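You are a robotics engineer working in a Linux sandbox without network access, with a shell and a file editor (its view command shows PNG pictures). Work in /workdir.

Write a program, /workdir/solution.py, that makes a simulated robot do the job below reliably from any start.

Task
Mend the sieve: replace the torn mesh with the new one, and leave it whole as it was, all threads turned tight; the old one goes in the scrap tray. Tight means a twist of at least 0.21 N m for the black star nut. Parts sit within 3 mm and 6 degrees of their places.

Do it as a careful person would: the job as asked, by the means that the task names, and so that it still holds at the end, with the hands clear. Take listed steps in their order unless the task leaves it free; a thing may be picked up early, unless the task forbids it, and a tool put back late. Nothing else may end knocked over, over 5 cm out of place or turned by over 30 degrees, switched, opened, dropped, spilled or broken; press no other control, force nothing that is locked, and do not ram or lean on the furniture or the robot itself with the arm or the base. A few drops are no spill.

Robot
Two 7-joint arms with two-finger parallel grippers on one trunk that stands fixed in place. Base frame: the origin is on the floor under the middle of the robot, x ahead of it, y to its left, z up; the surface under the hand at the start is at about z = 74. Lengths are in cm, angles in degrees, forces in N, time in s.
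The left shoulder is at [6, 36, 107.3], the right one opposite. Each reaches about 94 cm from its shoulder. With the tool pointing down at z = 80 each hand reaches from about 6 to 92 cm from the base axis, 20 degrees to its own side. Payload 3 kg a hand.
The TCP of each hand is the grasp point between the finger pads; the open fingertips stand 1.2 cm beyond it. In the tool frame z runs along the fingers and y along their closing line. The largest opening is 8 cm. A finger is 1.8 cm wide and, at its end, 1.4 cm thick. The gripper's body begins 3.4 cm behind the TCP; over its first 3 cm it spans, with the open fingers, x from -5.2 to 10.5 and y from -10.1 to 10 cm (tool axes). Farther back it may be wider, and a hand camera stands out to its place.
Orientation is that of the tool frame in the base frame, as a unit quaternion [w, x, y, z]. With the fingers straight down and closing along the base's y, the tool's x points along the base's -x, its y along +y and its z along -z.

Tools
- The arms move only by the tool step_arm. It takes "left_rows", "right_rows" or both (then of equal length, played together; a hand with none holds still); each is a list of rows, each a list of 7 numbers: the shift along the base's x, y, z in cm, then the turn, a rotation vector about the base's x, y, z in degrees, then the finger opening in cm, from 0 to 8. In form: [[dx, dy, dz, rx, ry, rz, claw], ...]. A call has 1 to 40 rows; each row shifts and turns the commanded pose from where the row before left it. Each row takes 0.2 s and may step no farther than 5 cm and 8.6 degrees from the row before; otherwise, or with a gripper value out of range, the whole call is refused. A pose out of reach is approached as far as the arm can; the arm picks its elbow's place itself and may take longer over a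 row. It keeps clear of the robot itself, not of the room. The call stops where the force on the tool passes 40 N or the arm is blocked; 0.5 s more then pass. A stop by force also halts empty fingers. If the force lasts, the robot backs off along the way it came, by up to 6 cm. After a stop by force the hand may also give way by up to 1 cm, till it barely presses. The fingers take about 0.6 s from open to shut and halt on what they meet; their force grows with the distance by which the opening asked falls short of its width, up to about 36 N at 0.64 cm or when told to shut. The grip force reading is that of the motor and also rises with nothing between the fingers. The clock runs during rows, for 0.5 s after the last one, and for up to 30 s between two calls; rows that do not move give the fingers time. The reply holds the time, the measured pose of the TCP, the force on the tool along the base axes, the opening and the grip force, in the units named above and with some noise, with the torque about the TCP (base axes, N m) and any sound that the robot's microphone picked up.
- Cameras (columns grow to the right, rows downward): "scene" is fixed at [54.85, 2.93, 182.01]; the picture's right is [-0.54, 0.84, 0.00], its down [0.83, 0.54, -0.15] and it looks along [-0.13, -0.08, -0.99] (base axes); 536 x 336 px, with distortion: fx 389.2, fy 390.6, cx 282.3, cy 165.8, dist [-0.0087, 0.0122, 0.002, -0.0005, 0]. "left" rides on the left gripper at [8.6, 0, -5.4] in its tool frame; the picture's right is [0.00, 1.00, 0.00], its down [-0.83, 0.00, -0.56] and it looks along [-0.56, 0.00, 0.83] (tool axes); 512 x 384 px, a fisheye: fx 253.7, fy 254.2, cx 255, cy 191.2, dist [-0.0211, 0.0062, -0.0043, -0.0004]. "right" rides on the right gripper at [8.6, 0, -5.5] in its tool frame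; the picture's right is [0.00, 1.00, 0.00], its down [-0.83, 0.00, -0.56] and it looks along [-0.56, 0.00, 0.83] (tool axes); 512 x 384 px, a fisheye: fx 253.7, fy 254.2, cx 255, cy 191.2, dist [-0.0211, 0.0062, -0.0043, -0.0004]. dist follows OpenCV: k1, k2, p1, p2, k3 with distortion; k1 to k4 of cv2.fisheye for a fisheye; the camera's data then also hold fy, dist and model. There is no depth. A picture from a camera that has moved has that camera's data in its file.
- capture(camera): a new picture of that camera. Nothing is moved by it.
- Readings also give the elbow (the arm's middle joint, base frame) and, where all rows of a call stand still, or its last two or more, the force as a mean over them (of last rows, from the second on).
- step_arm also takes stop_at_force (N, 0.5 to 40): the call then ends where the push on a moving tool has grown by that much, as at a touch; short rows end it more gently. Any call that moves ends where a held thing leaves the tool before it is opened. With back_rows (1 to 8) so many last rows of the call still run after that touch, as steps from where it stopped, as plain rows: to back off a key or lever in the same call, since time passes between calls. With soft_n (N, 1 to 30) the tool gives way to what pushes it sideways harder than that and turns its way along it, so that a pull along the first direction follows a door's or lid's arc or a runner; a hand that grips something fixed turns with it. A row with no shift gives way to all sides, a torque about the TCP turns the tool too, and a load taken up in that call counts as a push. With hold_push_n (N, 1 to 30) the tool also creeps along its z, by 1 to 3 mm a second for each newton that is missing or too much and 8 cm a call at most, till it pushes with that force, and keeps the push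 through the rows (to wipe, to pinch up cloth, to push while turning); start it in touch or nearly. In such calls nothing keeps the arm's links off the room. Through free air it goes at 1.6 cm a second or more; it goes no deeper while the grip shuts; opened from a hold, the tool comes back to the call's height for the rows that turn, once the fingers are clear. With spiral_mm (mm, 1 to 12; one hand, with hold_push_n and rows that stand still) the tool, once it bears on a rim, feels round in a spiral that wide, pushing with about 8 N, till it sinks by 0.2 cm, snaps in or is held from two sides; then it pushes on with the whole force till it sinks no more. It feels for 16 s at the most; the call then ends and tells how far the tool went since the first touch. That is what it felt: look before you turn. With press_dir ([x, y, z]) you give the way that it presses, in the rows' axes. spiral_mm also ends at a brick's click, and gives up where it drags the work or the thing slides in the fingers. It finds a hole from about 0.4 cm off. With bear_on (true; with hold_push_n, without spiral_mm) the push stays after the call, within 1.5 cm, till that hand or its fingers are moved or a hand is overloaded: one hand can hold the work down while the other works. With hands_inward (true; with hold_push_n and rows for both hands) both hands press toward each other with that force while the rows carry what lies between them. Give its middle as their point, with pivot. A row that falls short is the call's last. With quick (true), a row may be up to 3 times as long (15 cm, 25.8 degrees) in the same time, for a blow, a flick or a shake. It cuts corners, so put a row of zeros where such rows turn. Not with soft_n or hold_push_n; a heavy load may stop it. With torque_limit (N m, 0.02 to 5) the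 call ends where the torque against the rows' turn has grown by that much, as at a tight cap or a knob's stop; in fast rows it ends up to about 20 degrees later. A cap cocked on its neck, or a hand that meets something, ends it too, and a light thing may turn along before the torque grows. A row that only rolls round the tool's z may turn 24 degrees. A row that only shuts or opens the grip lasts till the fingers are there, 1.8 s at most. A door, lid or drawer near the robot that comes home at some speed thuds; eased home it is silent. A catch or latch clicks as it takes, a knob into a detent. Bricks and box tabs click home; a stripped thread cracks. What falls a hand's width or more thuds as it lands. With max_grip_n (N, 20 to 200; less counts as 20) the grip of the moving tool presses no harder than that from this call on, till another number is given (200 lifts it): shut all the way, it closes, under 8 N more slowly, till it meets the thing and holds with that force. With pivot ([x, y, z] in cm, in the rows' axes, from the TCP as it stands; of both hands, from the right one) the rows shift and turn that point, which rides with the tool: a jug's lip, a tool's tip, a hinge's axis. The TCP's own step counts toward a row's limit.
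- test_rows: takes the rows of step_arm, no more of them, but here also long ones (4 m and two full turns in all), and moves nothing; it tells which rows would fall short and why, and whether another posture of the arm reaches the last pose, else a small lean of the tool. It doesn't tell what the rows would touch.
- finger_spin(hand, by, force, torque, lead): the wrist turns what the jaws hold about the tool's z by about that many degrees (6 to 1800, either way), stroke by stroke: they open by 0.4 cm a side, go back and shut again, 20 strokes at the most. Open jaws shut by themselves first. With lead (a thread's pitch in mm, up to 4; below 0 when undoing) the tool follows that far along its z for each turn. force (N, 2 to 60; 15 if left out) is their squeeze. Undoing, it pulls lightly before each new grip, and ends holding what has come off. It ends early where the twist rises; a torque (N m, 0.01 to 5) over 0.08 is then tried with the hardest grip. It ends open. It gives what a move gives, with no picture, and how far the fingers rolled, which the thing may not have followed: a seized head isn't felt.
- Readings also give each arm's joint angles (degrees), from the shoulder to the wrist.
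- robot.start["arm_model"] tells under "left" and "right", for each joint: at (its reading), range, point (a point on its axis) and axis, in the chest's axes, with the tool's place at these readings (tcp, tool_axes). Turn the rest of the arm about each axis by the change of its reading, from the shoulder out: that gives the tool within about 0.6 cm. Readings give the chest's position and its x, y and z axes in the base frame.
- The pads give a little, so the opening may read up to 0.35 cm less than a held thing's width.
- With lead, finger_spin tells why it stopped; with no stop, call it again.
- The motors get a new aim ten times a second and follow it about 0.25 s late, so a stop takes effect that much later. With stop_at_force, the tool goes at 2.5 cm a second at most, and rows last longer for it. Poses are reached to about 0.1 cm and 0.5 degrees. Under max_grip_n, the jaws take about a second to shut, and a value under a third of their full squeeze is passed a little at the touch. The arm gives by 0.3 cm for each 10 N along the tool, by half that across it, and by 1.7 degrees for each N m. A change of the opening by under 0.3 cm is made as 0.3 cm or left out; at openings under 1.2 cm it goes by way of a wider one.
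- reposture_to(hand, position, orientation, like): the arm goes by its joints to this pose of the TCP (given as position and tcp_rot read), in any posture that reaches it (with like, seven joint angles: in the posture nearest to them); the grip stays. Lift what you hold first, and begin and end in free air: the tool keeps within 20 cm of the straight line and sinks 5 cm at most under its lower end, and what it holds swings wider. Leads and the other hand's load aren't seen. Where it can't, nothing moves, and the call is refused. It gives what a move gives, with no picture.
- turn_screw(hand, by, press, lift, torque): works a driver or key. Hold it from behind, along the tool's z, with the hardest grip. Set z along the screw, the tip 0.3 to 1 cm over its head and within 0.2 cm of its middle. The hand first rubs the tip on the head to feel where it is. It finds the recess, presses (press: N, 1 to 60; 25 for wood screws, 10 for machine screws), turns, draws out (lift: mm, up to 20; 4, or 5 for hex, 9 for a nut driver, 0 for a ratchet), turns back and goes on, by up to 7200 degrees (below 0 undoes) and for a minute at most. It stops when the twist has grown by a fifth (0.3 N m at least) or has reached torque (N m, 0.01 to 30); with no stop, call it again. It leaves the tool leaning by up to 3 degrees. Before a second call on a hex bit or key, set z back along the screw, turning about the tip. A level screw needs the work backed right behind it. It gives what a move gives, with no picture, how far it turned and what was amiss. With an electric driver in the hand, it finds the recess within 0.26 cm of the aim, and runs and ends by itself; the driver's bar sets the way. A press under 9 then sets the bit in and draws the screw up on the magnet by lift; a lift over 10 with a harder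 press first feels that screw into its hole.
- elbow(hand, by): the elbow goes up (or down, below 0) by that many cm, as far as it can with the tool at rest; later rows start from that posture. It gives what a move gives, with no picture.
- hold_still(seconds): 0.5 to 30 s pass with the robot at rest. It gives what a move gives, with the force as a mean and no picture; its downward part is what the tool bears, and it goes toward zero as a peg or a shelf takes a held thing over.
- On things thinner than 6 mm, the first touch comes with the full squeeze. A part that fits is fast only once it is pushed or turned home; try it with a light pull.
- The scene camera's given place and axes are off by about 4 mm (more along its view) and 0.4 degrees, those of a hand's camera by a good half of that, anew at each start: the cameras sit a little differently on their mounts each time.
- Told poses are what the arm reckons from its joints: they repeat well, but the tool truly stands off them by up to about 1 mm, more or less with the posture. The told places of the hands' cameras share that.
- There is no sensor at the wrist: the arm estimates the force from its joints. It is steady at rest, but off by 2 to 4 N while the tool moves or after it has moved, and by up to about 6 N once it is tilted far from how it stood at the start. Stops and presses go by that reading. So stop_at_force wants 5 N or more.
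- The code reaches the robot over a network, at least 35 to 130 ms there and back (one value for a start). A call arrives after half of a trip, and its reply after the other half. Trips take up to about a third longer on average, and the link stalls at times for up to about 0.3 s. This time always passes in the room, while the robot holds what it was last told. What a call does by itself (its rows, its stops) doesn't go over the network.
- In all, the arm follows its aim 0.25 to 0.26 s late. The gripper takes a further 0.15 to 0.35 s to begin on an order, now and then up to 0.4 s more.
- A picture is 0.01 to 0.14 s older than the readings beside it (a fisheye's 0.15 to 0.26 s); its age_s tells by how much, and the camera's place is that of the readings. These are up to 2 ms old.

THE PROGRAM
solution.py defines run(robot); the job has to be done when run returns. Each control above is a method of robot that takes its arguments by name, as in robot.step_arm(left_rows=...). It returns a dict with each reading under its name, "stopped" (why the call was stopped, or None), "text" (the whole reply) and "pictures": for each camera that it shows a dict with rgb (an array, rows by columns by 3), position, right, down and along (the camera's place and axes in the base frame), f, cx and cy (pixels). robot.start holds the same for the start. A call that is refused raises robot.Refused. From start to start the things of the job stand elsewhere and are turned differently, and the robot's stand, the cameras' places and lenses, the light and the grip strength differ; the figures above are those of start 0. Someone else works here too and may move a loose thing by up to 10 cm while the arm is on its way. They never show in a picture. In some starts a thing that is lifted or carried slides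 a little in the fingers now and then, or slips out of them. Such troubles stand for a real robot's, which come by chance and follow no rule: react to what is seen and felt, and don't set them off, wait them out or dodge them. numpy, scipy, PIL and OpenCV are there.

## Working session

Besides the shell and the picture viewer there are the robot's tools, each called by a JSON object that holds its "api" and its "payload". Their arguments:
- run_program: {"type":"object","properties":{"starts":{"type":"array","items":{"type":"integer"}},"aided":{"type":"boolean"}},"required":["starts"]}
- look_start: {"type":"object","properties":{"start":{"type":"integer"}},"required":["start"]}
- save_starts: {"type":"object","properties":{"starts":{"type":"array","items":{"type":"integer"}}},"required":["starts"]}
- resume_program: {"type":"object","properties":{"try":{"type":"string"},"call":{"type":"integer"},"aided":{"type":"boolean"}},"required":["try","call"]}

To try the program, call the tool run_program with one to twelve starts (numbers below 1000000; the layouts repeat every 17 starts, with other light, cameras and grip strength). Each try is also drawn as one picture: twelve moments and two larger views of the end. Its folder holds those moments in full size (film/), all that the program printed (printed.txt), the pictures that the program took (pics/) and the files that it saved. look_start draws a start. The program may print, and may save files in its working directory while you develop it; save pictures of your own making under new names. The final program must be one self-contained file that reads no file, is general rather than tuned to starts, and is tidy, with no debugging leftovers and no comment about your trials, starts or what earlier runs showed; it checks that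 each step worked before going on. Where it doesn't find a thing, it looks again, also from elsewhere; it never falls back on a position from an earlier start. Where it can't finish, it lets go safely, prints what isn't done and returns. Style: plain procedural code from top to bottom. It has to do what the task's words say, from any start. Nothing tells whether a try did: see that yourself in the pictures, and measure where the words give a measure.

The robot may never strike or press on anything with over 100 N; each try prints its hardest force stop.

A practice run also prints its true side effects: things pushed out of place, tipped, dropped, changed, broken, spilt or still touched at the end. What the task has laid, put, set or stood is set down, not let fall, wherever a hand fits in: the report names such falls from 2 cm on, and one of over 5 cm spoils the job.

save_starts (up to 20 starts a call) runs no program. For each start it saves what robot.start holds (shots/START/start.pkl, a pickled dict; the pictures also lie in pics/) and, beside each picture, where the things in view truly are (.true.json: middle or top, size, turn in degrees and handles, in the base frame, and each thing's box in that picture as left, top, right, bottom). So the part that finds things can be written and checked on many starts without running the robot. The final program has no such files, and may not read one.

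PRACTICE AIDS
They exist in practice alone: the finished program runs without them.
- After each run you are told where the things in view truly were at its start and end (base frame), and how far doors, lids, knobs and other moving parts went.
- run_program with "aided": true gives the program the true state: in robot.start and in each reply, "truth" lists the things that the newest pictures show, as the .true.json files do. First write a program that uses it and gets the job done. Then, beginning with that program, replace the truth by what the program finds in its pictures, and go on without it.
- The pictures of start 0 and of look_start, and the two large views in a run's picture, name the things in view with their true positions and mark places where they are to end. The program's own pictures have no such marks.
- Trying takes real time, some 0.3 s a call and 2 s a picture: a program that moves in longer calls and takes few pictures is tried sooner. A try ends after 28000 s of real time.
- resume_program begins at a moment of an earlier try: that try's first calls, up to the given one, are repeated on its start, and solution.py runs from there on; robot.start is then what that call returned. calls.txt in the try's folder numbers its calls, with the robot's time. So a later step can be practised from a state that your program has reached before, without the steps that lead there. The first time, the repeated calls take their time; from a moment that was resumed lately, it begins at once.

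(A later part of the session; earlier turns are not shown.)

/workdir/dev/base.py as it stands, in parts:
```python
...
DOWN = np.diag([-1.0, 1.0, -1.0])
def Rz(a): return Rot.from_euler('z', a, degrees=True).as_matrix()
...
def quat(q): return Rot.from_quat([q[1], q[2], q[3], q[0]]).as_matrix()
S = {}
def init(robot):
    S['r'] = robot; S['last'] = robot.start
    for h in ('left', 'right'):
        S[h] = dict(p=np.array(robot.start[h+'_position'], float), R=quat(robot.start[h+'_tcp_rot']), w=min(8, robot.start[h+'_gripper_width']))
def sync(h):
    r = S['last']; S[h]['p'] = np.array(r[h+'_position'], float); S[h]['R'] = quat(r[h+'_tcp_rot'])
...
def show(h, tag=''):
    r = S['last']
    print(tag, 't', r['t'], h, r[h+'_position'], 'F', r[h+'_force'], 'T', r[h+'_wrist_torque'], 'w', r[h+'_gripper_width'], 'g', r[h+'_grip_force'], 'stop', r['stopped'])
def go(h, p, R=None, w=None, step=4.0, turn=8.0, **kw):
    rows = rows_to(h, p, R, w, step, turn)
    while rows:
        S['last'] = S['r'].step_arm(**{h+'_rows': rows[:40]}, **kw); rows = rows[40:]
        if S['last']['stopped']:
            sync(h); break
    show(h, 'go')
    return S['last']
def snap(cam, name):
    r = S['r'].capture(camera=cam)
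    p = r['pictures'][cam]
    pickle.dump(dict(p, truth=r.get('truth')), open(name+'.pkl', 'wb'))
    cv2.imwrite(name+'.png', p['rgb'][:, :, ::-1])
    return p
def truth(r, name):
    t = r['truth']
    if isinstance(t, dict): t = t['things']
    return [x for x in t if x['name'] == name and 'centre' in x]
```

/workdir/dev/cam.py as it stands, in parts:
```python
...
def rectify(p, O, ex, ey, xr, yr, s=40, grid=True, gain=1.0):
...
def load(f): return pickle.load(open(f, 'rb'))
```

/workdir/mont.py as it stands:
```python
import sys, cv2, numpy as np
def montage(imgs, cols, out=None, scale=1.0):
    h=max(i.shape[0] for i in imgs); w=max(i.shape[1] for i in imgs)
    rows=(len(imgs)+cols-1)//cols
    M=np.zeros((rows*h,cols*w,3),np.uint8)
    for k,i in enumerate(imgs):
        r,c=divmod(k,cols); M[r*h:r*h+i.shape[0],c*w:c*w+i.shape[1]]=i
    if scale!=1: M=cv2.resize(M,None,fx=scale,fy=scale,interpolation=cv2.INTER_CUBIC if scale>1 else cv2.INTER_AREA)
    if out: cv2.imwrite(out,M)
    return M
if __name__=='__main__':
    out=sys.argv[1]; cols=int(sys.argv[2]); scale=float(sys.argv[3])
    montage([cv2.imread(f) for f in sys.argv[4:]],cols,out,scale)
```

View /workdir/view/a.png

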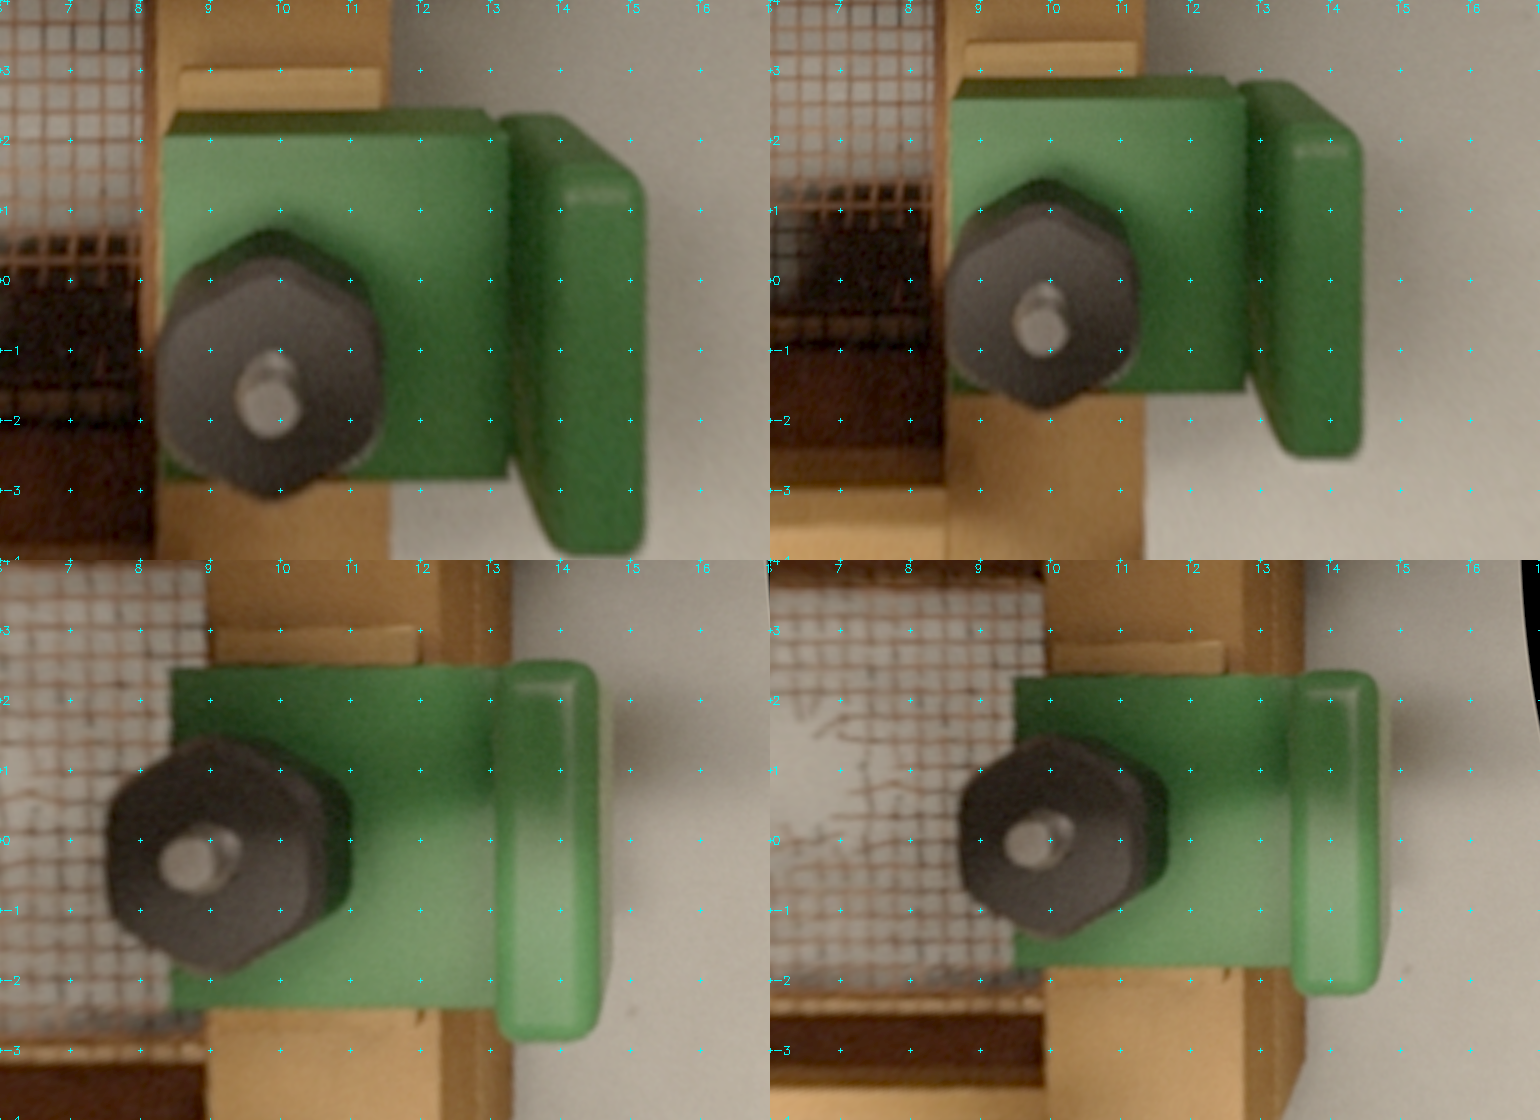

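```bash
cd /workdir; cat > /tmp/a.py <<'EOF'
import sys; sys.path[:0]=['/workdir','/workdir/dev']
from cam import *; from mont import montage
ims=[]
for s in range(17):
    d=load(f'shots/{s}/start.pkl')
    im=rectify(d['pictures']['scene'],[0,0,74],[0,-1,0],[1,0,0],(-90,70),(15,125),s=2.5,grid=False)
    for x in range(20,125,20):
        for y in range(-60,90,20):
            cv2.drawMarker(im,(int((-y+90)*2.5),int((125-x)*2.5)),(255,255,0) if (x,y)!=(60,0) else (255,0,255),cv2.MARKER_CROSS,5,1)
    cv2.putText(im,str(s),(5,20),0,0.7,(0,255,255),2)
    ims.append(im)
montage(ims,4,'view/a.png')
EOF
python3 /tmp/a.py
```

```text
(no output)
```

View /workdir/view/a.png

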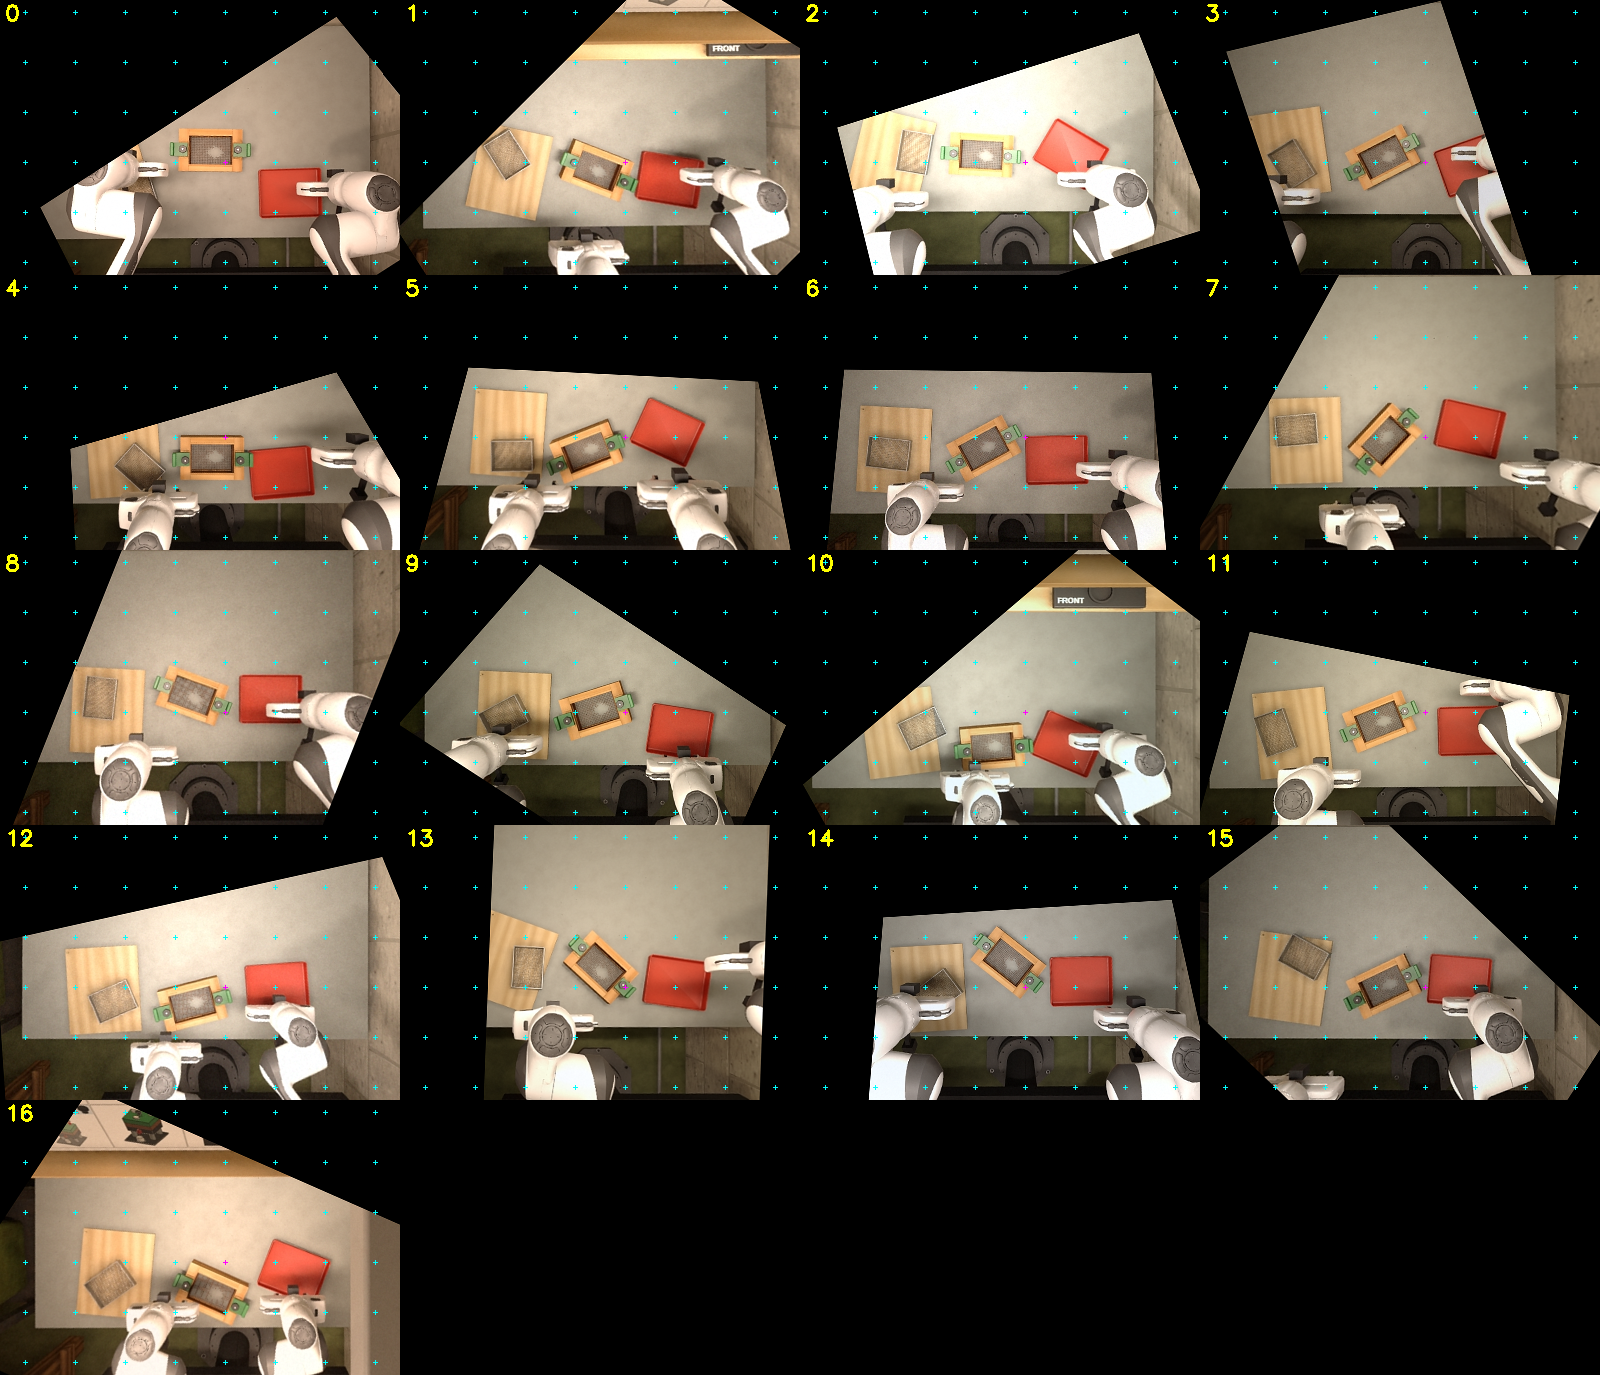

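```bash
cd /workdir; cat >> dev/base.py <<'EOF'
def tr(r, *names):
    for n in names:
        for x in truth(r, n): print('   ', n, x['centre'], x['yaw'], x['tilt'], x['size'])
def play(h, rows, **kw):
    S['last'] = S['r'].step_arm(**{h+'_rows': rows}, **kw)
    if S['last']['stopped']: sync(h)
    return S['last']
def yaw_rows(h, a, dz=0.0, w=None, per=24.0):
    s = S[h]; n = int(math.ceil(abs(a)/per - 1e-6))
    if w is not None: s['w'] = w
    s['R'] = Rz(a) @ s['R']; s['p'] = s['p'] + [0, 0, dz]
    return [[0, 0, dz/n, 0, 0, a/n, s['w']]]*n
def dz_rows(h, dz, w=None, n=1):
    s = S[h]
    if w is not None: s['w'] = w
    s['p'] = s['p'] + [0, 0, dz]
    return [[0, 0, dz/n, 0, 0, 0, s['w']]]*n
def yaw_of(h):
    R = quat(S['last'][h+'_tcp_rot']); return math.degrees(math.atan2(-R[1, 0], -R[0, 0]))
EOF
cat > dev/e3.py <<'EOF'
def run(robot):
    init(robot)
    t0 = time.time()
    b = truth(robot.start, 'sieve base frame')[0]
    c = np.array(b['centre']); yaw = b['yaw'] + 90
    h = 'left'
    n = np.array(max(truth(robot.start, 'black star nut'), key=lambda x: x['centre'][1])['centre'])
    go(h, [n[0], n[1], 90], Rz(yaw-90) @ DOWN, 3.5)
    go(h, [n[0], n[1], 90], Rz(yaw-180) @ DOWN, 3.5)
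    go(h, [n[0], n[1], 82.75], None, 3.5, stop_at_force=8)
    snap(h, 'v0')
    for k in range(14):
        play(h, dz_rows(h, 0, 0.0)); show(h, 'shut')
        try:
            rows = yaw_rows(h, 240, 0.125*240/360)
            r = play(h, rows)
        except robot.Refused as e:
            print('refused', e); return
        show(h, 'turned'); print('   yaw', yaw_of(h), r[h+'_joint angles'])
        rows = dz_rows(h, 0, 3.5) + dz_rows(h, 1.6) + dz_rows(h, 0) + yaw_rows(h, -240) + dz_rows(h, 0) + dz_rows(h, -1.6)
        play(h, rows); show(h, 'back'); print('   yaw', yaw_of(h), time.time()-t0)
        if k % 2 == 1:
            rr = robot.capture(camera=h)
            tr(rr, 'black star nut', 'sieve base frame')
EOF
cat dev/base.py dev/e3.py > solution.py
```

```text
(no output)
```

{"api": "run_program", "payload": {"starts": [0], "aided": true}}

```text
start 0: the program ran to its end; ended at 118 s after 53 calls; force stops 0; side effects: none; picture: runs/004_start0/film.png
truly, at the start (base frame, cm): sieve base frame middle [64.5, 6.7, 78.6], turned -91.0 degrees; new mesh middle [51.5, 35.4, 76.4], turned -163.0 degrees; sieve clamp frame middle [64.5, 6.7, 78.9], turned -91.0 degrees; green sieve handle middle [64.8, 18.4, 81.3], turned 89.0 degrees; green sieve handle middle [64.3, -5.0, 81.3], turned -91.0 degrees; black star nut middle [64.8, 16.8, 82.1], turned -91.0 degrees; black star nut middle [64.3, -3.4, 82.1], turned -91.0 degrees; torn mesh middle [64.5, 6.7, 77.5], turned -91.0 degrees; scrap tray top [48.0, -24.1, 74.4], turned -89.0 degrees; scrap tray middle [48.0, -24.1, 75.7], turned -89.0 degrees; mesh board middle [54.9, 46.5, 75.1], turned -74.0 degrees
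truly, at the end (base frame, cm): sieve base frame middle [64.6, 6.6, 78.6], turned -91.0 degrees; new mesh middle [51.5, 35.4, 76.4], turned -163.0 degrees; sieve clamp frame middle [64.6, 6.6, 78.9], turned -91.0 degrees; green sieve handle middle [64.8, 18.4, 81.3], turned 89.0 degrees; green sieve handle middle [64.4, -5.1, 81.3], turned -91.0 degrees; black star nut middle [64.8, 16.7, 82.8], turned 31.0 degrees; black star nut middle [64.4, -3.5, 82.1], turned -91.0 degrees; torn mesh middle [64.6, 6.7, 77.5], turned -91.0 degrees; scrap tray top [48.0, -24.1, 74.4], turned -89.0 degrees; scrap tray middle [48.0, -24.1, 75.7], turned -89.0 degrees; mesh board middle [54.9, 46.5, 75.1], turned -74.0 degrees
 w 2.93 g 36.3 stop None
   yaw 59.333165720906734 [55.3, 39.2, -39.2, 110.0, 35.8, 43.6, 54.7]
back t 86.6 left [64.86, 16.73, 83.82] F [-0.6, 1.4, 2.5] T [-0.17, 0.02, 0.13] w 3.5 g 0.0 stop None
   yaw 179.197875396303 200.3844313621521
    black star nut [64.8, 16.7, 82.8] 149.0 0 [3.0, 3.0, 1.6]
    black star nut [64.5, -3.5, 82.1] -91.0 0 [3.0, 3.0, 1.6]
    sieve base frame [64.6, 6.6, 78.6] -91.0 0 [24.0, 16.0, 9.2]
shut t 87.9 left [64.85, 16.73, 83.8] F [-0.8, 1.5, 2.4] T [-0.17, -0.02, 0.13] w 2.81 g 35.9 stop None
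turned t 90.5 left [64.8, 16.69, 83.89] F [-0.6, 0.8, 0.0] T [0.0, 0.03, 0.11] w 2.81 g 36.6 stop None
   yaw 58.97781562454512 [56.6, 39.8, -40.7, 109.9, 36.9, 44.1, 53.9]
back t 94.5 left [64.8, 16.72, 83.89] F [0.2, 0.4, 0.9] T [-0.01, -0.09, -0.09] w 3.5 g 0.0 stop None
   yaw 179.19787940656244 216.41224694252014
shut t 95.7 left [64.8, 16.71, 83.89] F [0.2, 0.5, 0.7] T [0.0, -0.1, -0.09] w 2.81 g 35.9 stop None
turned t 98.3 left [64.82, 16.72, 84.04] F [0.5, 0.6, 0.3] T [0.05, 0.28, -0.02] w 2.81 g 35.5 stop None
   yaw 59.23438976140036 [58.6, 40.7, -42.9, 110.0, 38.9, 44.6, 52.9]
back t 102.1 left [64.8, 16.67, 84.0] F [0.3, 0.0, 1.6] T [0.16, 0.17, -0.12] w 3.5 g 0.1 stop None
   yaw 179.08317251444302 231.0045464038849
    black star nut [64.8, 16.7, 82.8] -91.0 0 [3.0, 3.0, 1.6]
    black star nut [64.5, -3.5, 82.1] -91.0 0 [3.0, 3.0, 1.6]
    sieve base frame [64.6, 6.6, 78.6] -91.0 0 [24.0, 16.0, 9.2]
shut t 103.3 left [64.78, 16.71, 84.0] F [0.0, 0.5, 1.2] T [0.15, 0.07, 0.05] w 2.89 g 35.5 stop None
turned t 105.9 left [64.8, 16.75, 84.04] F [1.2, 1.3, 1.3] T [0.13, 0.07, 0.04] w 2.89 g 36.1 stop None
   yaw 59.17727376470109 [60.1, 41.7, -44.7, 109.7, 40.9, 45.7, 51.7]
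back t 109.9 left [64.87, 16.76, 84.09] F [1.1, -0.4, 1.4] T [0.14, 0.19, -0.19] w 3.5 g 0.1 stop None
   yaw 178.8541122933623 247.04007601737976
shut t 111.1 left [64.77, 16.73, 84.08] F [1.5, -0.1, 1.3] T [0.0, 0.19, -0.13] w 2.77 g 35.9 stop None
turned t 113.6 left [64.82, 16.76, 84.18] F [0.1, -0.3, 1.5] T [0.1, -0.07, -0.14] w 2.77 g 35.8 stop None
   yaw 59.333488849331914 [61.6, 42.7, -46.6, 109.4, 42.4, 46.9, 51.1]
back t 117.4 left [64.79, 16.71, 84.18] F [0.1, 1.1, 1.1] T [-0.15, 0.15, 0.02] w 3.5 g 0.0 stop None
   yaw 179.0830606954185 261.6492648124695
    black star nut [64.8, 16.7, 82.8] 31.0 0 [3.0, 3.0, 1.6]
    black star nut [64.4, -3.5, 82.1] -91.0 0 [3.0, 3.0, 1.6]
    sieve base frame [64.6, 6.6, 78.6] -91.0 0 [24.0, 16.0, 9.2]
```

```bash
cd /workdir; cat $(ls -d runs/* | tail -1)/printed.txt | cut -c1-300
```

```text
go t 3.0 left [64.81, 16.69, 90.06] F [-0.2, 0.8, 1.3] T [0.12, 0.07, -0.04] w 3.5 g 0.0 stop None
go t 6.0 left [64.78, 16.75, 90.0] F [0.0, 1.5, 1.0] T [0.05, 0.06, -0.14] w 3.5 g 0.1 stop None
go t 9.4 left [64.79, 16.72, 82.8] F [0.7, 0.2, 1.7] T [0.15, 0.02, -0.12] w 3.5 g 0.0 stop None
shut t 10.7 left [64.78, 16.75, 82.81] F [-0.4, 1.2, 1.1] T [0.22, -0.16, -0.02] w 2.93 g 35.6 stop None
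turned t 13.3 left [64.81, 16.79, 82.89] F [-2.7, 2.5, 2.5] T [0.01, -0.09, 0.03] w 2.93 g 36.4 stop None
   yaw 59.489730843214744 [37.0, 33.8, -19.4, 111.5, 17.8, 37.4, 66.0]
back t 17.1 left [64.8, 16.75, 82.93] F [0.4, 0.2, 1.7] T [0.14, 0.16, -0.08] w 3.53 g 0.1 stop None
   yaw 178.96870278200214 33.50212621688843
shut t 18.3 left [64.8, 16.78, 82.9] F [1.3, 0.7, 1.1] T [0.11, 0.32, -0.16] w 2.81 g 36.2 stop None
turned t 20.8 left [64.79, 16.82, 83.0] F [0.9, 4.3, 0.4] T [-0.07, 0.24, -0.02] w 2.81 g 36.3 stop None
   yaw 59.333479687718544 [39.7, 34.3, -22.2, 111.3, 20.1, 38.0, 64.5]
back t 24.8 left [64.78, 16.68, 83.03] F [-0.4, 1.0, 0.9] T [0.03, -0.06, -0.09] w 3.5 g 0.1 stop None
   yaw 178.9685892494472 55.91817116737366
    black star nut [64.8, 16.8, 82.3] 30.0 0 [3.0, 3.0, 1.6]
    black star nut [64.4, -3.4, 82.1] -91.0 0 [3.0, 3.0, 1.6]
    sieve base frame [64.6, 6.7, 78.6] -91.0 0 [24.0, 16.0, 9.2]
shut t 26.1 left [64.78, 16.72, 82.99] F [0.0, 0.7, 0.2] T [0.2, -0.05, -0.1] w 2.81 g 36.1 stop None
turned t 28.7 left [64.81, 16.79, 83.08] F [-0.6, 0.7, -1.0] T [0.11, -0.01, 0.01] w 2.81 g 35.6 stop None
   yaw 59.23378910921479 [42.5, 34.9, -25.1, 111.2, 23.0, 38.6, 62.3]
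back t 32.6 left [64.79, 16.69, 83.18] F [-0.4, 0.4, 1.2] T [0.05, -0.08, -0.04] w 3.53 g 0.0 stop None
   yaw 179.08328341752392 77.09042978286743
shut t 33.8 left [64.79, 16.7, 83.04] F [-0.8, 2.2, 1.0] T [0.16, -0.07, -0.05] w 2.93 g 36.2 stop None
turned t 36.4 left [64.86, 16.74, 83.16] F [-1.5, 3.1, 0.9] T [-0.14, -0.06, -0.08] w 2.93 g 36.2 stop None
   yaw 59.33337197825288 [44.5, 35.5, -27.2, 110.9, 24.6, 39.3, 61.7]
back t 40.2 left [64.83, 16.77, 83.17] F [-0.8, 0.5, 1.0] T [0.06, -0.07, -0.06] w 3.53 g 0.1 stop None
   yaw 179.1978713860035 96.06901097297668
    black star nut [64.8, 16.7, 82.4] 150.0 0 [3.0, 3.0, 1.6]
    black star nut [64.4, -3.5, 82.1] -91.0 0 [3.0, 3.0, 1.6]
    sieve base frame [64.6, 6.6, 78.6] -91.0 0 [24.0, 16.0, 9.2]
shut t 41.5 left [64.82, 16.74, 83.17] F [-0.4, 0.1, 1.1] T [0.09, -0.07, -0.07] w 2.81 g 36.2 stop None
turned t 44.0 left [64.81, 16.8, 83.24] F [1.4, 2.7, 0.7] T [0.18, 0.14, -0.14] w 2.81 g 35.8 stop None
   yaw 59.43300089231745 [46.2, 35.9, -29.1, 110.7, 26.3, 40.1, 60.5]
back t 48.0 left [64.82, 16.7, 83.29] F [-1.1, 0.6, 2.2] T [0.07, -0.13, 0.03] w 3.5 g 0.0 stop None
   yaw 178.96836837398394 115.4006416797638
shut t 49.2 left [64.82, 16.7, 83.29] F [-1.3, 0.2, 2.3] T [0.17, -0.1, 0.0] w 2.85 g 36.1 stop None
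turned t 51.8 left [64.79, 16.79, 83.36] F [-2.3, 2.6, 1.2] T [-0.23, -0.01, 0.06] w 2.81 g 36.7 stop None
   yaw 59.333381140117524 [48.7, 36.7, -31.8, 110.7, 29.0, 40.7, 58.8]
back t 55.9 left [64.82, 16.8, 83.35] F [-0.4, -1.1, 1.0] T [0.37, -0.01, 0.06] w 3.53 g 0.0 stop None
   yaw 179.08329075044506 132.24833583831787
    black star nut [64.8, 16.8, 82.6] -90.0 0 [3.0, 3.0, 1.6]
    black star nut [64.4, -3.4, 82.1] -91.0 0 [3.0, 3.0, 1.6]
    sieve base frame [64.6, 6.7, 78.6] -91.0 0 [24.0, 16.0, 9.2]
shut t 57.2 left [64.81, 16.82, 83.35] F [-0.6, -0.2, 1.4] T [0.25, 0.02, 0.09] w 2.93 g 36.3 stop None
turned t 59.7 left [64.81, 16.79, 83.44] F [0.8, 2.7, 1.3] T [-0.09, 0.1, -0.14] w 2.93 g 36.2 stop None
   yaw 59.33339946372419 [50.5, 37.3, -33.7, 110.6, 30.8, 41.1, 57.7]
back t 63.9 left [64.83, 16.71, 83.56] F [0.2, 1.4, 1.1] T [-0.06, 0.15, 0.03] w 3.53 g 0.0 stop None
   yaw 179.19798676278526 150.85334992408752
shut t 65.1 left [64.84, 16.7, 83.54] F [0.4, 1.9, 0.7] T [-0.12, 0.24, 0.06] w 2.77 g 36.0 stop None
turned t 67.7 left [64.85, 16.79, 83.6] F [-1.7, 2.6, 2.7] T [0.05, 0.2, 0.04] w 2.77 g 35.7 stop None
   yaw 59.333627509496985 [51.8, 37.7, -35.2, 110.4, 31.7, 41.7, 57.2]
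back t 71.5 left [64.8, 16.69, 83.64] F [0.9, 0.1, 1.5] T [0.06, 0.05, -0.08] w 3.5 g 0.1 stop None
   yaw 178.96870484431608 168.0723955631256
    black star nut [64.8, 16.8, 82.8] 30.0 0 [3.0, 3.0, 1.6]
    black star nut [64.4, -3.4, 82.1] -91.0 0 [3.0, 3.0, 1.6]
    sieve base frame [64.6, 6.7, 78.6] -91.0 0 [24.0, 16.0, 9.2]
shut t 72.7 left [64.8, 16.76, 83.63] F [0.8, 1.4, 1.7] T [0.0, 0.11, -0.09] w 2.81 g 36.4 stop None
turned t 75.3 left [64.83, 16.76, 83.72] F [-1.3, 3.5, 0.8] T [0.06, 0.06, 0.02] w 2.81 g 35.9 stop None
   yaw 59.4897943448699 [54.2, 38.7, -37.9, 110.2, 34.1, 42.8, 56.1]
back t 79.1 left [64.8, 16.71, 83.71] F [0.4, 0.4, 1.3] T [0.08, 0.11, -0.07] w 3.53 g 0.1 stop None
   yaw 178.96847159157537 185.98441767692566
shut t 80.2 left [64.8, 16.71, 83.68] F [0.5, 0.6, 0.8] T [0.0, 0.12, -0.15] w 2.93 g 35.9 stop None
turned t 82.8 left [64.85, 16.74, 83.8] F [-1.6, 2.2, 1.2] T [-0.16, 0.15, -0.16] w 2.93 g 36.3 stop None
   yaw 59.333165720906734 [55.3, 39.2, -39.2, 110.0, 35.8, 43.6, 54.7]
back t 86.6 left [64.86, 16.73, 83.82] F [-0.6, 1.4, 2.5] T [-0.17, 0.02, 0.13] w 3.5 g 0.0 stop None
   yaw 179.197875396303 200.3844313621521
    black star nut [64.8, 16.7, 82.8] 149.0 0 [3.0, 3.0, 1.6]
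    black star nut [64.5, -3.5, 82.1] -91.0 0 [3.0, 3.0, 1.6]
    sieve base frame [64.6, 6.6, 78.6] -91.0 0 [24.0, 16.0, 9.2]
shut t 87.9 left [64.85, 16.73, 83.8] F [-0.8, 1.5, 2.4] T [-0.17, -0.02, 0.13] w 2.81 g 35.9 stop None
turned t 90.5 left [64.8, 16.69, 83.89] F [-0.6, 0.8, 0.0] T [0.0, 0.03, 0.11] w 2.81 g 36.6 stop None
   yaw 58.97781562454512 [56.6, 39.8, -40.7, 109.9, 36.9, 44.1, 53.9]
back t 94.5 left [64.8, 16.72, 83.89] F [0.2, 0.4, 0.9] T [-0.01, -0.09, -0.09] w 3.5 g 0.0 stop None
   yaw 179.19787940656244 216.41224694252014
shut t 95.7 left [64.8, 16.71, 83.89] F [0.2, 0.5, 0.7] T [0.0, -0.1, -0.09] w 2.81 g 35.9 stop None
turned t 98.3 left [64.82, 16.72, 84.04] F [0.5, 0.6, 0.3] T [0.05, 0.28, -0.02] w 2.81 g 35.5 stop None
   yaw 59.23438976140036 [58.6, 40.7, -42.9, 110.0, 38.9, 44.6, 52.9]
back t 102.1 left [64.8, 16.67, 84.0] F [0.3, 0.0, 1.6] T [0.16, 0.17, -0.12] w 3.5 g 0.1 stop None
   yaw 179.08317251444302 231.0045464038849
    black star nut [64.8, 16.7, 82.8] -91.0 0 [3.0, 3.0, 1.6]
    black star nut [64.5, -3.5, 82.1] -91.0 0 [3.0, 3.0, 1.6]
    sieve base frame [64.6, 6.6, 78.6] -91.0 0 [24.0, 16.0, 9.2]
shut t 103.3 left [64.78, 16.71, 84.0] F [0.0, 0.5, 1.2] T [0.15, 0.07, 0.05] w 2.89 g 35.5 stop None
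turned t 105.9 left [64.8, 16.75, 84.04] F [1.2, 1.3, 1.3] T [0.13, 0.07, 0.04] w 2.89 g 36.1 stop None
   yaw 59.17727376470109 [60.1, 41.7, -44.7, 109.7, 40.9, 45.7, 51.7]
back t 109.9 left [64.87, 16.76, 84.09] F [1.1, -0.4, 1.4] T [0.14, 0.19, -0.19] w 3.5 g 0.1 stop None
   yaw 178.8541122933623 247.04007601737976
shut t 111.1 left [64.77, 16.73, 84.08] F [1.5, -0.1, 1.3] T [0.0, 0.19, -0.13] w 2.77 g 35.9 stop None
turned t 113.6 left [64.82, 16.76, 84.18] F [0.1, -0.3, 1.5] T [0.1, -0.07, -0.14] w 2.77 g 35.8 stop None
   yaw 59.333488849331914 [61.6, 42.7, -46.6, 109.4, 42.4, 46.9, 51.1]
back t 117.4 left [64.79, 16.71, 84.18] F [0.1, 1.1, 1.1] T [-0.15, 0.15, 0.02] w 3.5 g 0.0 stop None
   yaw 179.0830606954185 261.6492648124695
    black star nut [64.8, 16.7, 82.8] 31.0 0 [3.0, 3.0, 1.6]
    black star nut [64.4, -3.5, 82.1] -91.0 0 [3.0, 3.0, 1.6]
    sieve base frame [64.6, 6.6, 78.6] -91.0 0 [24.0, 16.0, 9.2]
```

```bash
cd /workdir; sed -n 30,40p runs/004_start0/calls.txt; cat > dev/e4.py <<'EOF'
def grip(h, w): play(h, dz_rows(h, 0, w)); show(h, 'grip')
def goyaw(h, p, yaw, cur):
    rows = []
    d = np.array(p, float) - S[h]['p']; a = yaw - cur
    n = int(max(1, math.ceil(np.linalg.norm(d)/4.5), math.ceil(abs(a)/8.5)))
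    S[h]['p'] = np.array(p, float); S[h]['R'] = Rz(yaw) @ DOWN
    play(h, [[*map(float, d/n), 0, 0, a/n, S[h]['w']]]*n); show(h, 'goyaw')
def run(robot):
    init(robot); h = 'left'
    S[h]['p'][:2] = [64.8, 16.75]; S[h]['R'] = Rz(-181) @ DOWN; S[h]['w'] = 3.5
    go(h, [64.8, 16.75, 83.45])
    grip(h, 0); snap(h, 'nut_on')
    go(h, [64.8, 16.75, 86], step=1); snap(h, 'nut_up')
    play(h, yaw_rows(h, 180))
    go(h, [47, 14, 86]); go(h, [47, 14, 76]); go(h, [47, 14, 75.4], step=0.3, stop_at_force=6); snap(h, 'nut_down')
    grip(h, 3.5); go(h, [47, 14, 80]);  go(h, [52, 14, 80]); snap(h, 'nut_table')
    go(h, [52, 14, 88])
    go(h, [64.4, -3.45, 88]); play(h, yaw_rows(h, -180))
    go(h, [64.4, -3.45, 82.75])
    for k in range(9):
        play(h, dz_rows(h, 0, 0.0) + yaw_rows(h, 240, 0.08)); show(h, 'turned')
        if k == 8: break
        play(h, dz_rows(h, 0, 3.5) + dz_rows(h, 1.6) + dz_rows(h, 0) + yaw_rows(h, -240) + dz_rows(h, -1.6))
    print(S['last'][h+'_joint angles'])
    go(h, [64.4, -3.45, 86], step=1); play(h, yaw_rows(h, -60))
    go(h, [47, 4, 86]); go(h, [47, 4, 76]); go(h, [47, 4, 75.4], step=0.3, stop_at_force=6)
    grip(h, 3.5); go(h, [47, 4, 88])
    go(h, [68, 16.7, 87]); snap(h, 'h1')
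    go(h, [64.8, 20.85, 87]); snap(h, 'h2')
    go(h, [64.85, 20.85, 82.75], w=3.0, stop_at_force=8); snap(h, 'h3')
    grip(h, 0); snap(h, 'h4')
    go(h, [64.85, 20.85, 87.5], step=1); r = snap(h, 'h5')
    go(h, [42, 22, 87.5]); go(h, [42, 22, 78]); go(h, [42, 22, 76.7], step=0.3, stop_at_force=6); snap(h, 'h6')
    grip(h, 3); go(h, [42, 22, 82]); go(h, [46, 18, 82]); snap(h, 'h7');  go(h, [46, 18, 88])
    go(h, [68, 16.7, 86]); snap(h, 'f1')
    go(h, [63, 16.7, 86]); snap(h, 'f2')
    go(h, [64.3, -7.55, 87]); go(h, [64.3, -7.55, 82.75], w=3.0, stop_at_force=8)
    grip(h, 0)
    go(h, [64.3, -7.55, 87.5], step=1)
    go(h, [42, -4, 87.5]); go(h, [42, -4, 78]); go(h, [42, -4, 76.7], step=0.3, stop_at_force=6)
    grip(h, 3); go(h, [42, -4, 88])
    go(h, [70, 6.7, 90]); snap(h, 'f3')
    go(h, [62, 6.7, 86]); snap(h, 'f4')
    go(h, [75, 6.7, 86]); snap(h, 'f5')
EOF
cat dev/base.py dev/e4.py > solution.py
```

```text
30 67.7 s step_arm
31 71.5 s step_arm
32 71.5 s capture
33 72.7 s step_arm
34 75.3 s step_arm
35 79.1 s step_arm
36 80.2 s step_arm
37 82.8 s step_arm
38 86.6 s step_arm
39 86.7 s capture
40 87.9 s step_arm
```

{"api": "resume_program", "payload": {"try": "004_start0", "call": 35, "aided": true}}

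```text
start 0: the program ran to its end; ended at 204 s after 80 calls; force stops 1, the hardest at 40 N; side effects: none; picture: runs/005_start0/film.png
truly, at the start (base frame, cm): sieve base frame middle [64.5, 6.7, 78.6], turned -91.0 degrees; new mesh middle [51.5, 35.4, 76.4], turned -163.0 degrees; sieve clamp frame middle [64.5, 6.7, 78.9], turned -91.0 degrees; green sieve handle middle [64.8, 18.4, 81.3], turned 89.0 degrees; green sieve handle middle [64.3, -5.0, 81.3], turned -91.0 degrees; black star nut middle [64.8, 16.8, 82.1], turned -91.0 degrees; black star nut middle [64.3, -3.4, 82.1], turned -91.0 degrees; torn mesh middle [64.5, 6.7, 77.5], turned -91.0 degrees; scrap tray top [48.0, -24.1, 74.4], turned -89.0 degrees; scrap tray middle [48.0, -24.1, 75.7], turned -89.0 degrees; mesh board middle [54.9, 46.5, 75.1], turned -74.0 degrees
truly, at the end (base frame, cm): sieve base frame middle [56.2, 9.0, 79.4], turned -149.0 degrees; new mesh middle [51.5, 35.4, 76.4], turned -163.0 degrees; sieve clamp frame middle [56.2, 9.0, 79.7], turned -149.0 degrees; green sieve handle middle [66.4, 14.9, 82.1], turned 31.0 degrees; green sieve handle middle [46.3, 2.6, 82.1], turned -147.0 degrees; black star nut middle [47.8, 3.4, 83.6], turned -160.0 degrees; torn mesh middle [56.2, 9.1, 78.3], turned -149.0 degrees; scrap tray top [48.0, -24.1, 74.4], turned -89.0 degrees; scrap tray middle [48.0, -24.1, 75.7], turned -89.0 degrees
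long as the tool got
grip t 171.5 left [64.83, 20.83, 83.35] F [-0.3, -0.1, 2.5] T [0.08, 0.12, -0.13] w 0.0 g 25.7 stop None
go t 173.1 left [64.77, 20.84, 87.5] F [0.7, -0.2, 0.4] T [0.05, 0.14, -0.17] w 0.0 g 25.6 stop None
go t 175.0 left [41.88, 21.92, 87.46] F [1.1, -0.2, 1.2] T [-0.05, 0.16, -0.07] w 0.0 g 25.8 stop None
go t 176.4 left [41.9, 21.92, 77.94] F [0.3, 0.0, 1.1] T [0.15, 0.18, 0.04] w 0.0 g 25.9 stop None
go t 177.9 left [41.89, 21.94, 76.61] F [-0.5, -0.3, 1.1] T [0.07, 0.03, 0.0] w 0.0 g 26.0 stop None
grip t 179.2 left [41.9, 21.94, 76.61] F [-0.6, -0.1, 1.0] T [0.06, 0.01, 0.0] w 3.0 g 0.0 stop None
go t 180.2 left [41.96, 21.92, 81.98] F [-0.2, 0.6, 1.0] T [0.11, 0.12, 0.01] w 3.0 g 0.1 stop None
go t 181.2 left [45.92, 17.97, 81.89] F [-0.8, -0.8, 0.2] T [0.14, -0.12, -0.12] w 3.0 g 0.0 stop None
go t 182.4 left [45.9, 17.9, 87.88] F [0.7, 0.8, 0.6] T [0.08, -0.03, -0.19] w 3.0 g 0.0 stop None
go t 184.3 left [67.93, 16.63, 85.89] F [-1.0, 0.7, 1.7] T [-0.03, -0.08, -0.12] w 3.0 g 0.0 stop None
go t 185.4 left [62.94, 16.61, 85.91] F [0.6, 0.6, 0.9] T [0.1, 0.11, -0.2] w 3.0 g 0.1 stop None
go t 187.5 left [64.23, -7.6, 86.9] F [-0.1, 0.4, 1.0] T [0.06, 0.08, 0.0] w 3.0 g 0.0 stop None
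go t 189.8 left [64.24, -7.59, 82.73] F [-0.7, 0.6, 2.5] T [-0.09, 0.17, -0.03] w 3.0 g 0.1 stop None
grip t 191.0 left [64.24, -7.58, 82.72] F [-0.8, 0.7, 2.4] T [-0.1, 0.15, -0.04] w 0.0 g 27.7 stop None
go t 192.6 left [64.24, -7.62, 87.44] F [1.6, -0.1, 1.5] T [0.12, 0.14, 0.02] w 0.0 g 27.5 stop None
go t 194.3 left [41.86, -4.06, 87.39] F [1.1, 0.0, 1.0] T [0.14, 0.03, -0.26] w 0.0 g 27.7 stop None
go t 195.5 left [41.87, -4.24, 78.69] F [-3.3, -2.8, 19.5] T [1.53, -0.01, 0.35] w 0.0 g 28.8 stop None
go t 196.6 left [41.93, -4.26, 78.79] F [2.3, 1.2, 10.9] T [0.6, 0.11, -0.08] w 0.0 g 28.6 stop stopped in row 3 (left hand): the force on the tool changed by as much as was asked; the commanded pose now lies on the row's line, as far along as the tool got
grip t 198.2 left [42.08, -4.25, 79.0] F [3.1, 0.2, 8.2] T [0.64, 0.14, -0.32] w 3.0 g 0.0 stop None
go t 199.4 left [41.89, -3.92, 87.67] F [0.5, 0.9, -0.4] T [-0.08, 0.02, -0.17] w 3.0 g 0.1 stop None
go t 201.6 left [69.83, 6.7, 89.72] F [0.4, 0.2, 1.7] T [0.13, 0.02, -0.02] w 3.0 g 0.1 stop None
go t 202.9 left [61.88, 6.78, 85.77] F [0.3, 1.6, 1.6] T [-0.07, 0.08, -0.16] w 3.0 g 0.0 stop None
go t 204.3 left [74.86, 6.75, 85.74] F [0.6, 0.2, 2.0] T [-0.06, 0.05, 0.02] w 3.0 g 0.1 stop None
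```

```bash
cd /workdir; D=$(ls -d runs/* | tail -1); echo $D; grep -v "^go " $D/printed.txt | cut -c1-200; grep "^go " $D/printed.txt | grep -v "stop None"; cd $D; python3 ../../mont.py ../../view/a.png 3 1.1 nut_on.png nut_up.png nut_table.png h1.png h2.png h4.png h5.png h6.png h7.png; python3 ../../mont.py ../../view/b.png 2 1.6 f1.png f2.png f3.png f4.png 
```

```text
runs/005_start0
grip t 81.0 left [64.78, 16.71, 83.39] F [0.8, 0.4, 0.9] T [0.2, 0.0, -0.08] w 2.93 g 35.6 stop None
grip t 89.9 left [47.01, 13.96, 75.43] F [0.8, 0.7, 2.4] T [0.02, 0.12, -0.1] w 3.53 g 0.1 stop None
turned t 101.2 left [64.45, -3.43, 82.83] F [2.0, 1.2, 0.7] T [0.08, -0.05, -0.03] w 2.93 g 35.9 stop None
turned t 108.0 left [64.47, -3.45, 82.94] F [-2.1, 3.2, 1.8] T [-0.17, -0.15, 0.01] w 2.81 g 36.5 stop None
turned t 114.8 left [64.46, -3.48, 83.04] F [1.0, 0.0, 1.0] T [0.2, 0.09, -0.09] w 2.81 g 36.6 stop None
turned t 121.8 left [64.46, -3.42, 83.16] F [1.4, 1.4, 0.5] T [0.06, -0.02, -0.11] w 2.93 g 36.0 stop None
turned t 128.8 left [64.47, -3.46, 83.24] F [-0.6, 0.1, 0.8] T [0.1, -0.1, 0.17] w 2.81 g 36.2 stop None
turned t 135.4 left [64.45, -3.44, 83.32] F [0.9, 1.7, 1.8] T [-0.07, -0.07, 0.0] w 2.81 g 36.1 stop None
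turned t 142.4 left [64.48, -3.42, 83.41] F [0.6, 3.7, 1.8] T [-0.13, 0.04, -0.09] w 2.93 g 35.7 stop None
turned t 149.4 left [64.45, -3.46, 83.55] F [0.5, 0.4, 0.2] T [0.17, 0.16, -0.06] w 2.81 g 36.3 stop None
turned t 156.3 left [64.4, -3.42, 83.63] F [0.3, 2.3, 1.5] T [-0.02, 0.18, -0.23] w 2.81 g 35.9 stop None
[67.4, 54.6, -43.2, 86.6, 42.6, 56.0, 71.0]
grip t 163.7 left [47.18, 3.67, 84.38] F [-0.8, 1.6, -0.2] T [-0.07, 0.0, -0.1] w 3.53 g 0.1 stop None
grip t 171.5 left [64.83, 20.83, 83.35] F [-0.3, -0.1, 2.5] T [0.08, 0.12, -0.13] w 0.0 g 25.7 stop None
grip t 179.2 left [41.9, 21.94, 76.61] F [-0.6, -0.1, 1.0] T [0.06, 0.01, 0.0] w 3.0 g 0.0 stop None
grip t 191.0 left [64.24, -7.58, 82.72] F [-0.8, 0.7, 2.4] T [-0.1, 0.15, -0.04] w 0.0 g 27.7 stop None
grip t 198.2 left [42.08, -4.25, 79.0] F [3.1, 0.2, 8.2] T [0.64, 0.14, -0.32] w 3.0 g 0.0 stop None
go t 161.5 left [47.18, 3.67, 84.43] F [-0.7, -0.1, 0.0] T [0.08, -0.08, -0.13] w 2.74 g 36.2 stop stopped in row 3 (left hand): the force on the tool passed its limit at 40 N (the readings are from after the stop); the commanded pose is now the measured one
go t 162.5 left [47.17, 3.66, 84.43] F [2.6, 0.0, -2.7] T [-0.18, 0.38, -0.05] w 2.74 g 36.1 stop stopped in row 2 (left hand): the force on the tool changed by as much as was asked; the commanded pose now lies on the row's line, as far along as the tool got
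go t 170.2 left [64.94, 20.9, 83.45] F [0.5, 0.0, 4.0] T [-0.15, 0.06, -0.01] w 3.04 g 0.3 stop stopped in row 2 (left hand): the force on the tool changed by as much as was asked; the commanded pose now lies on the row's line, as far along as the tool got
go t 196.6 left [41.93, -4.26, 78.79] F [2.3, 1.2, 10.9] T [0.6, 0.11, -0.08] w 0.0 g 28.6 stop stopped in row 3 (left hand): the force on the tool changed by as much as was asked; the commanded pose now lies on the row's line, as far along as the tool got
```

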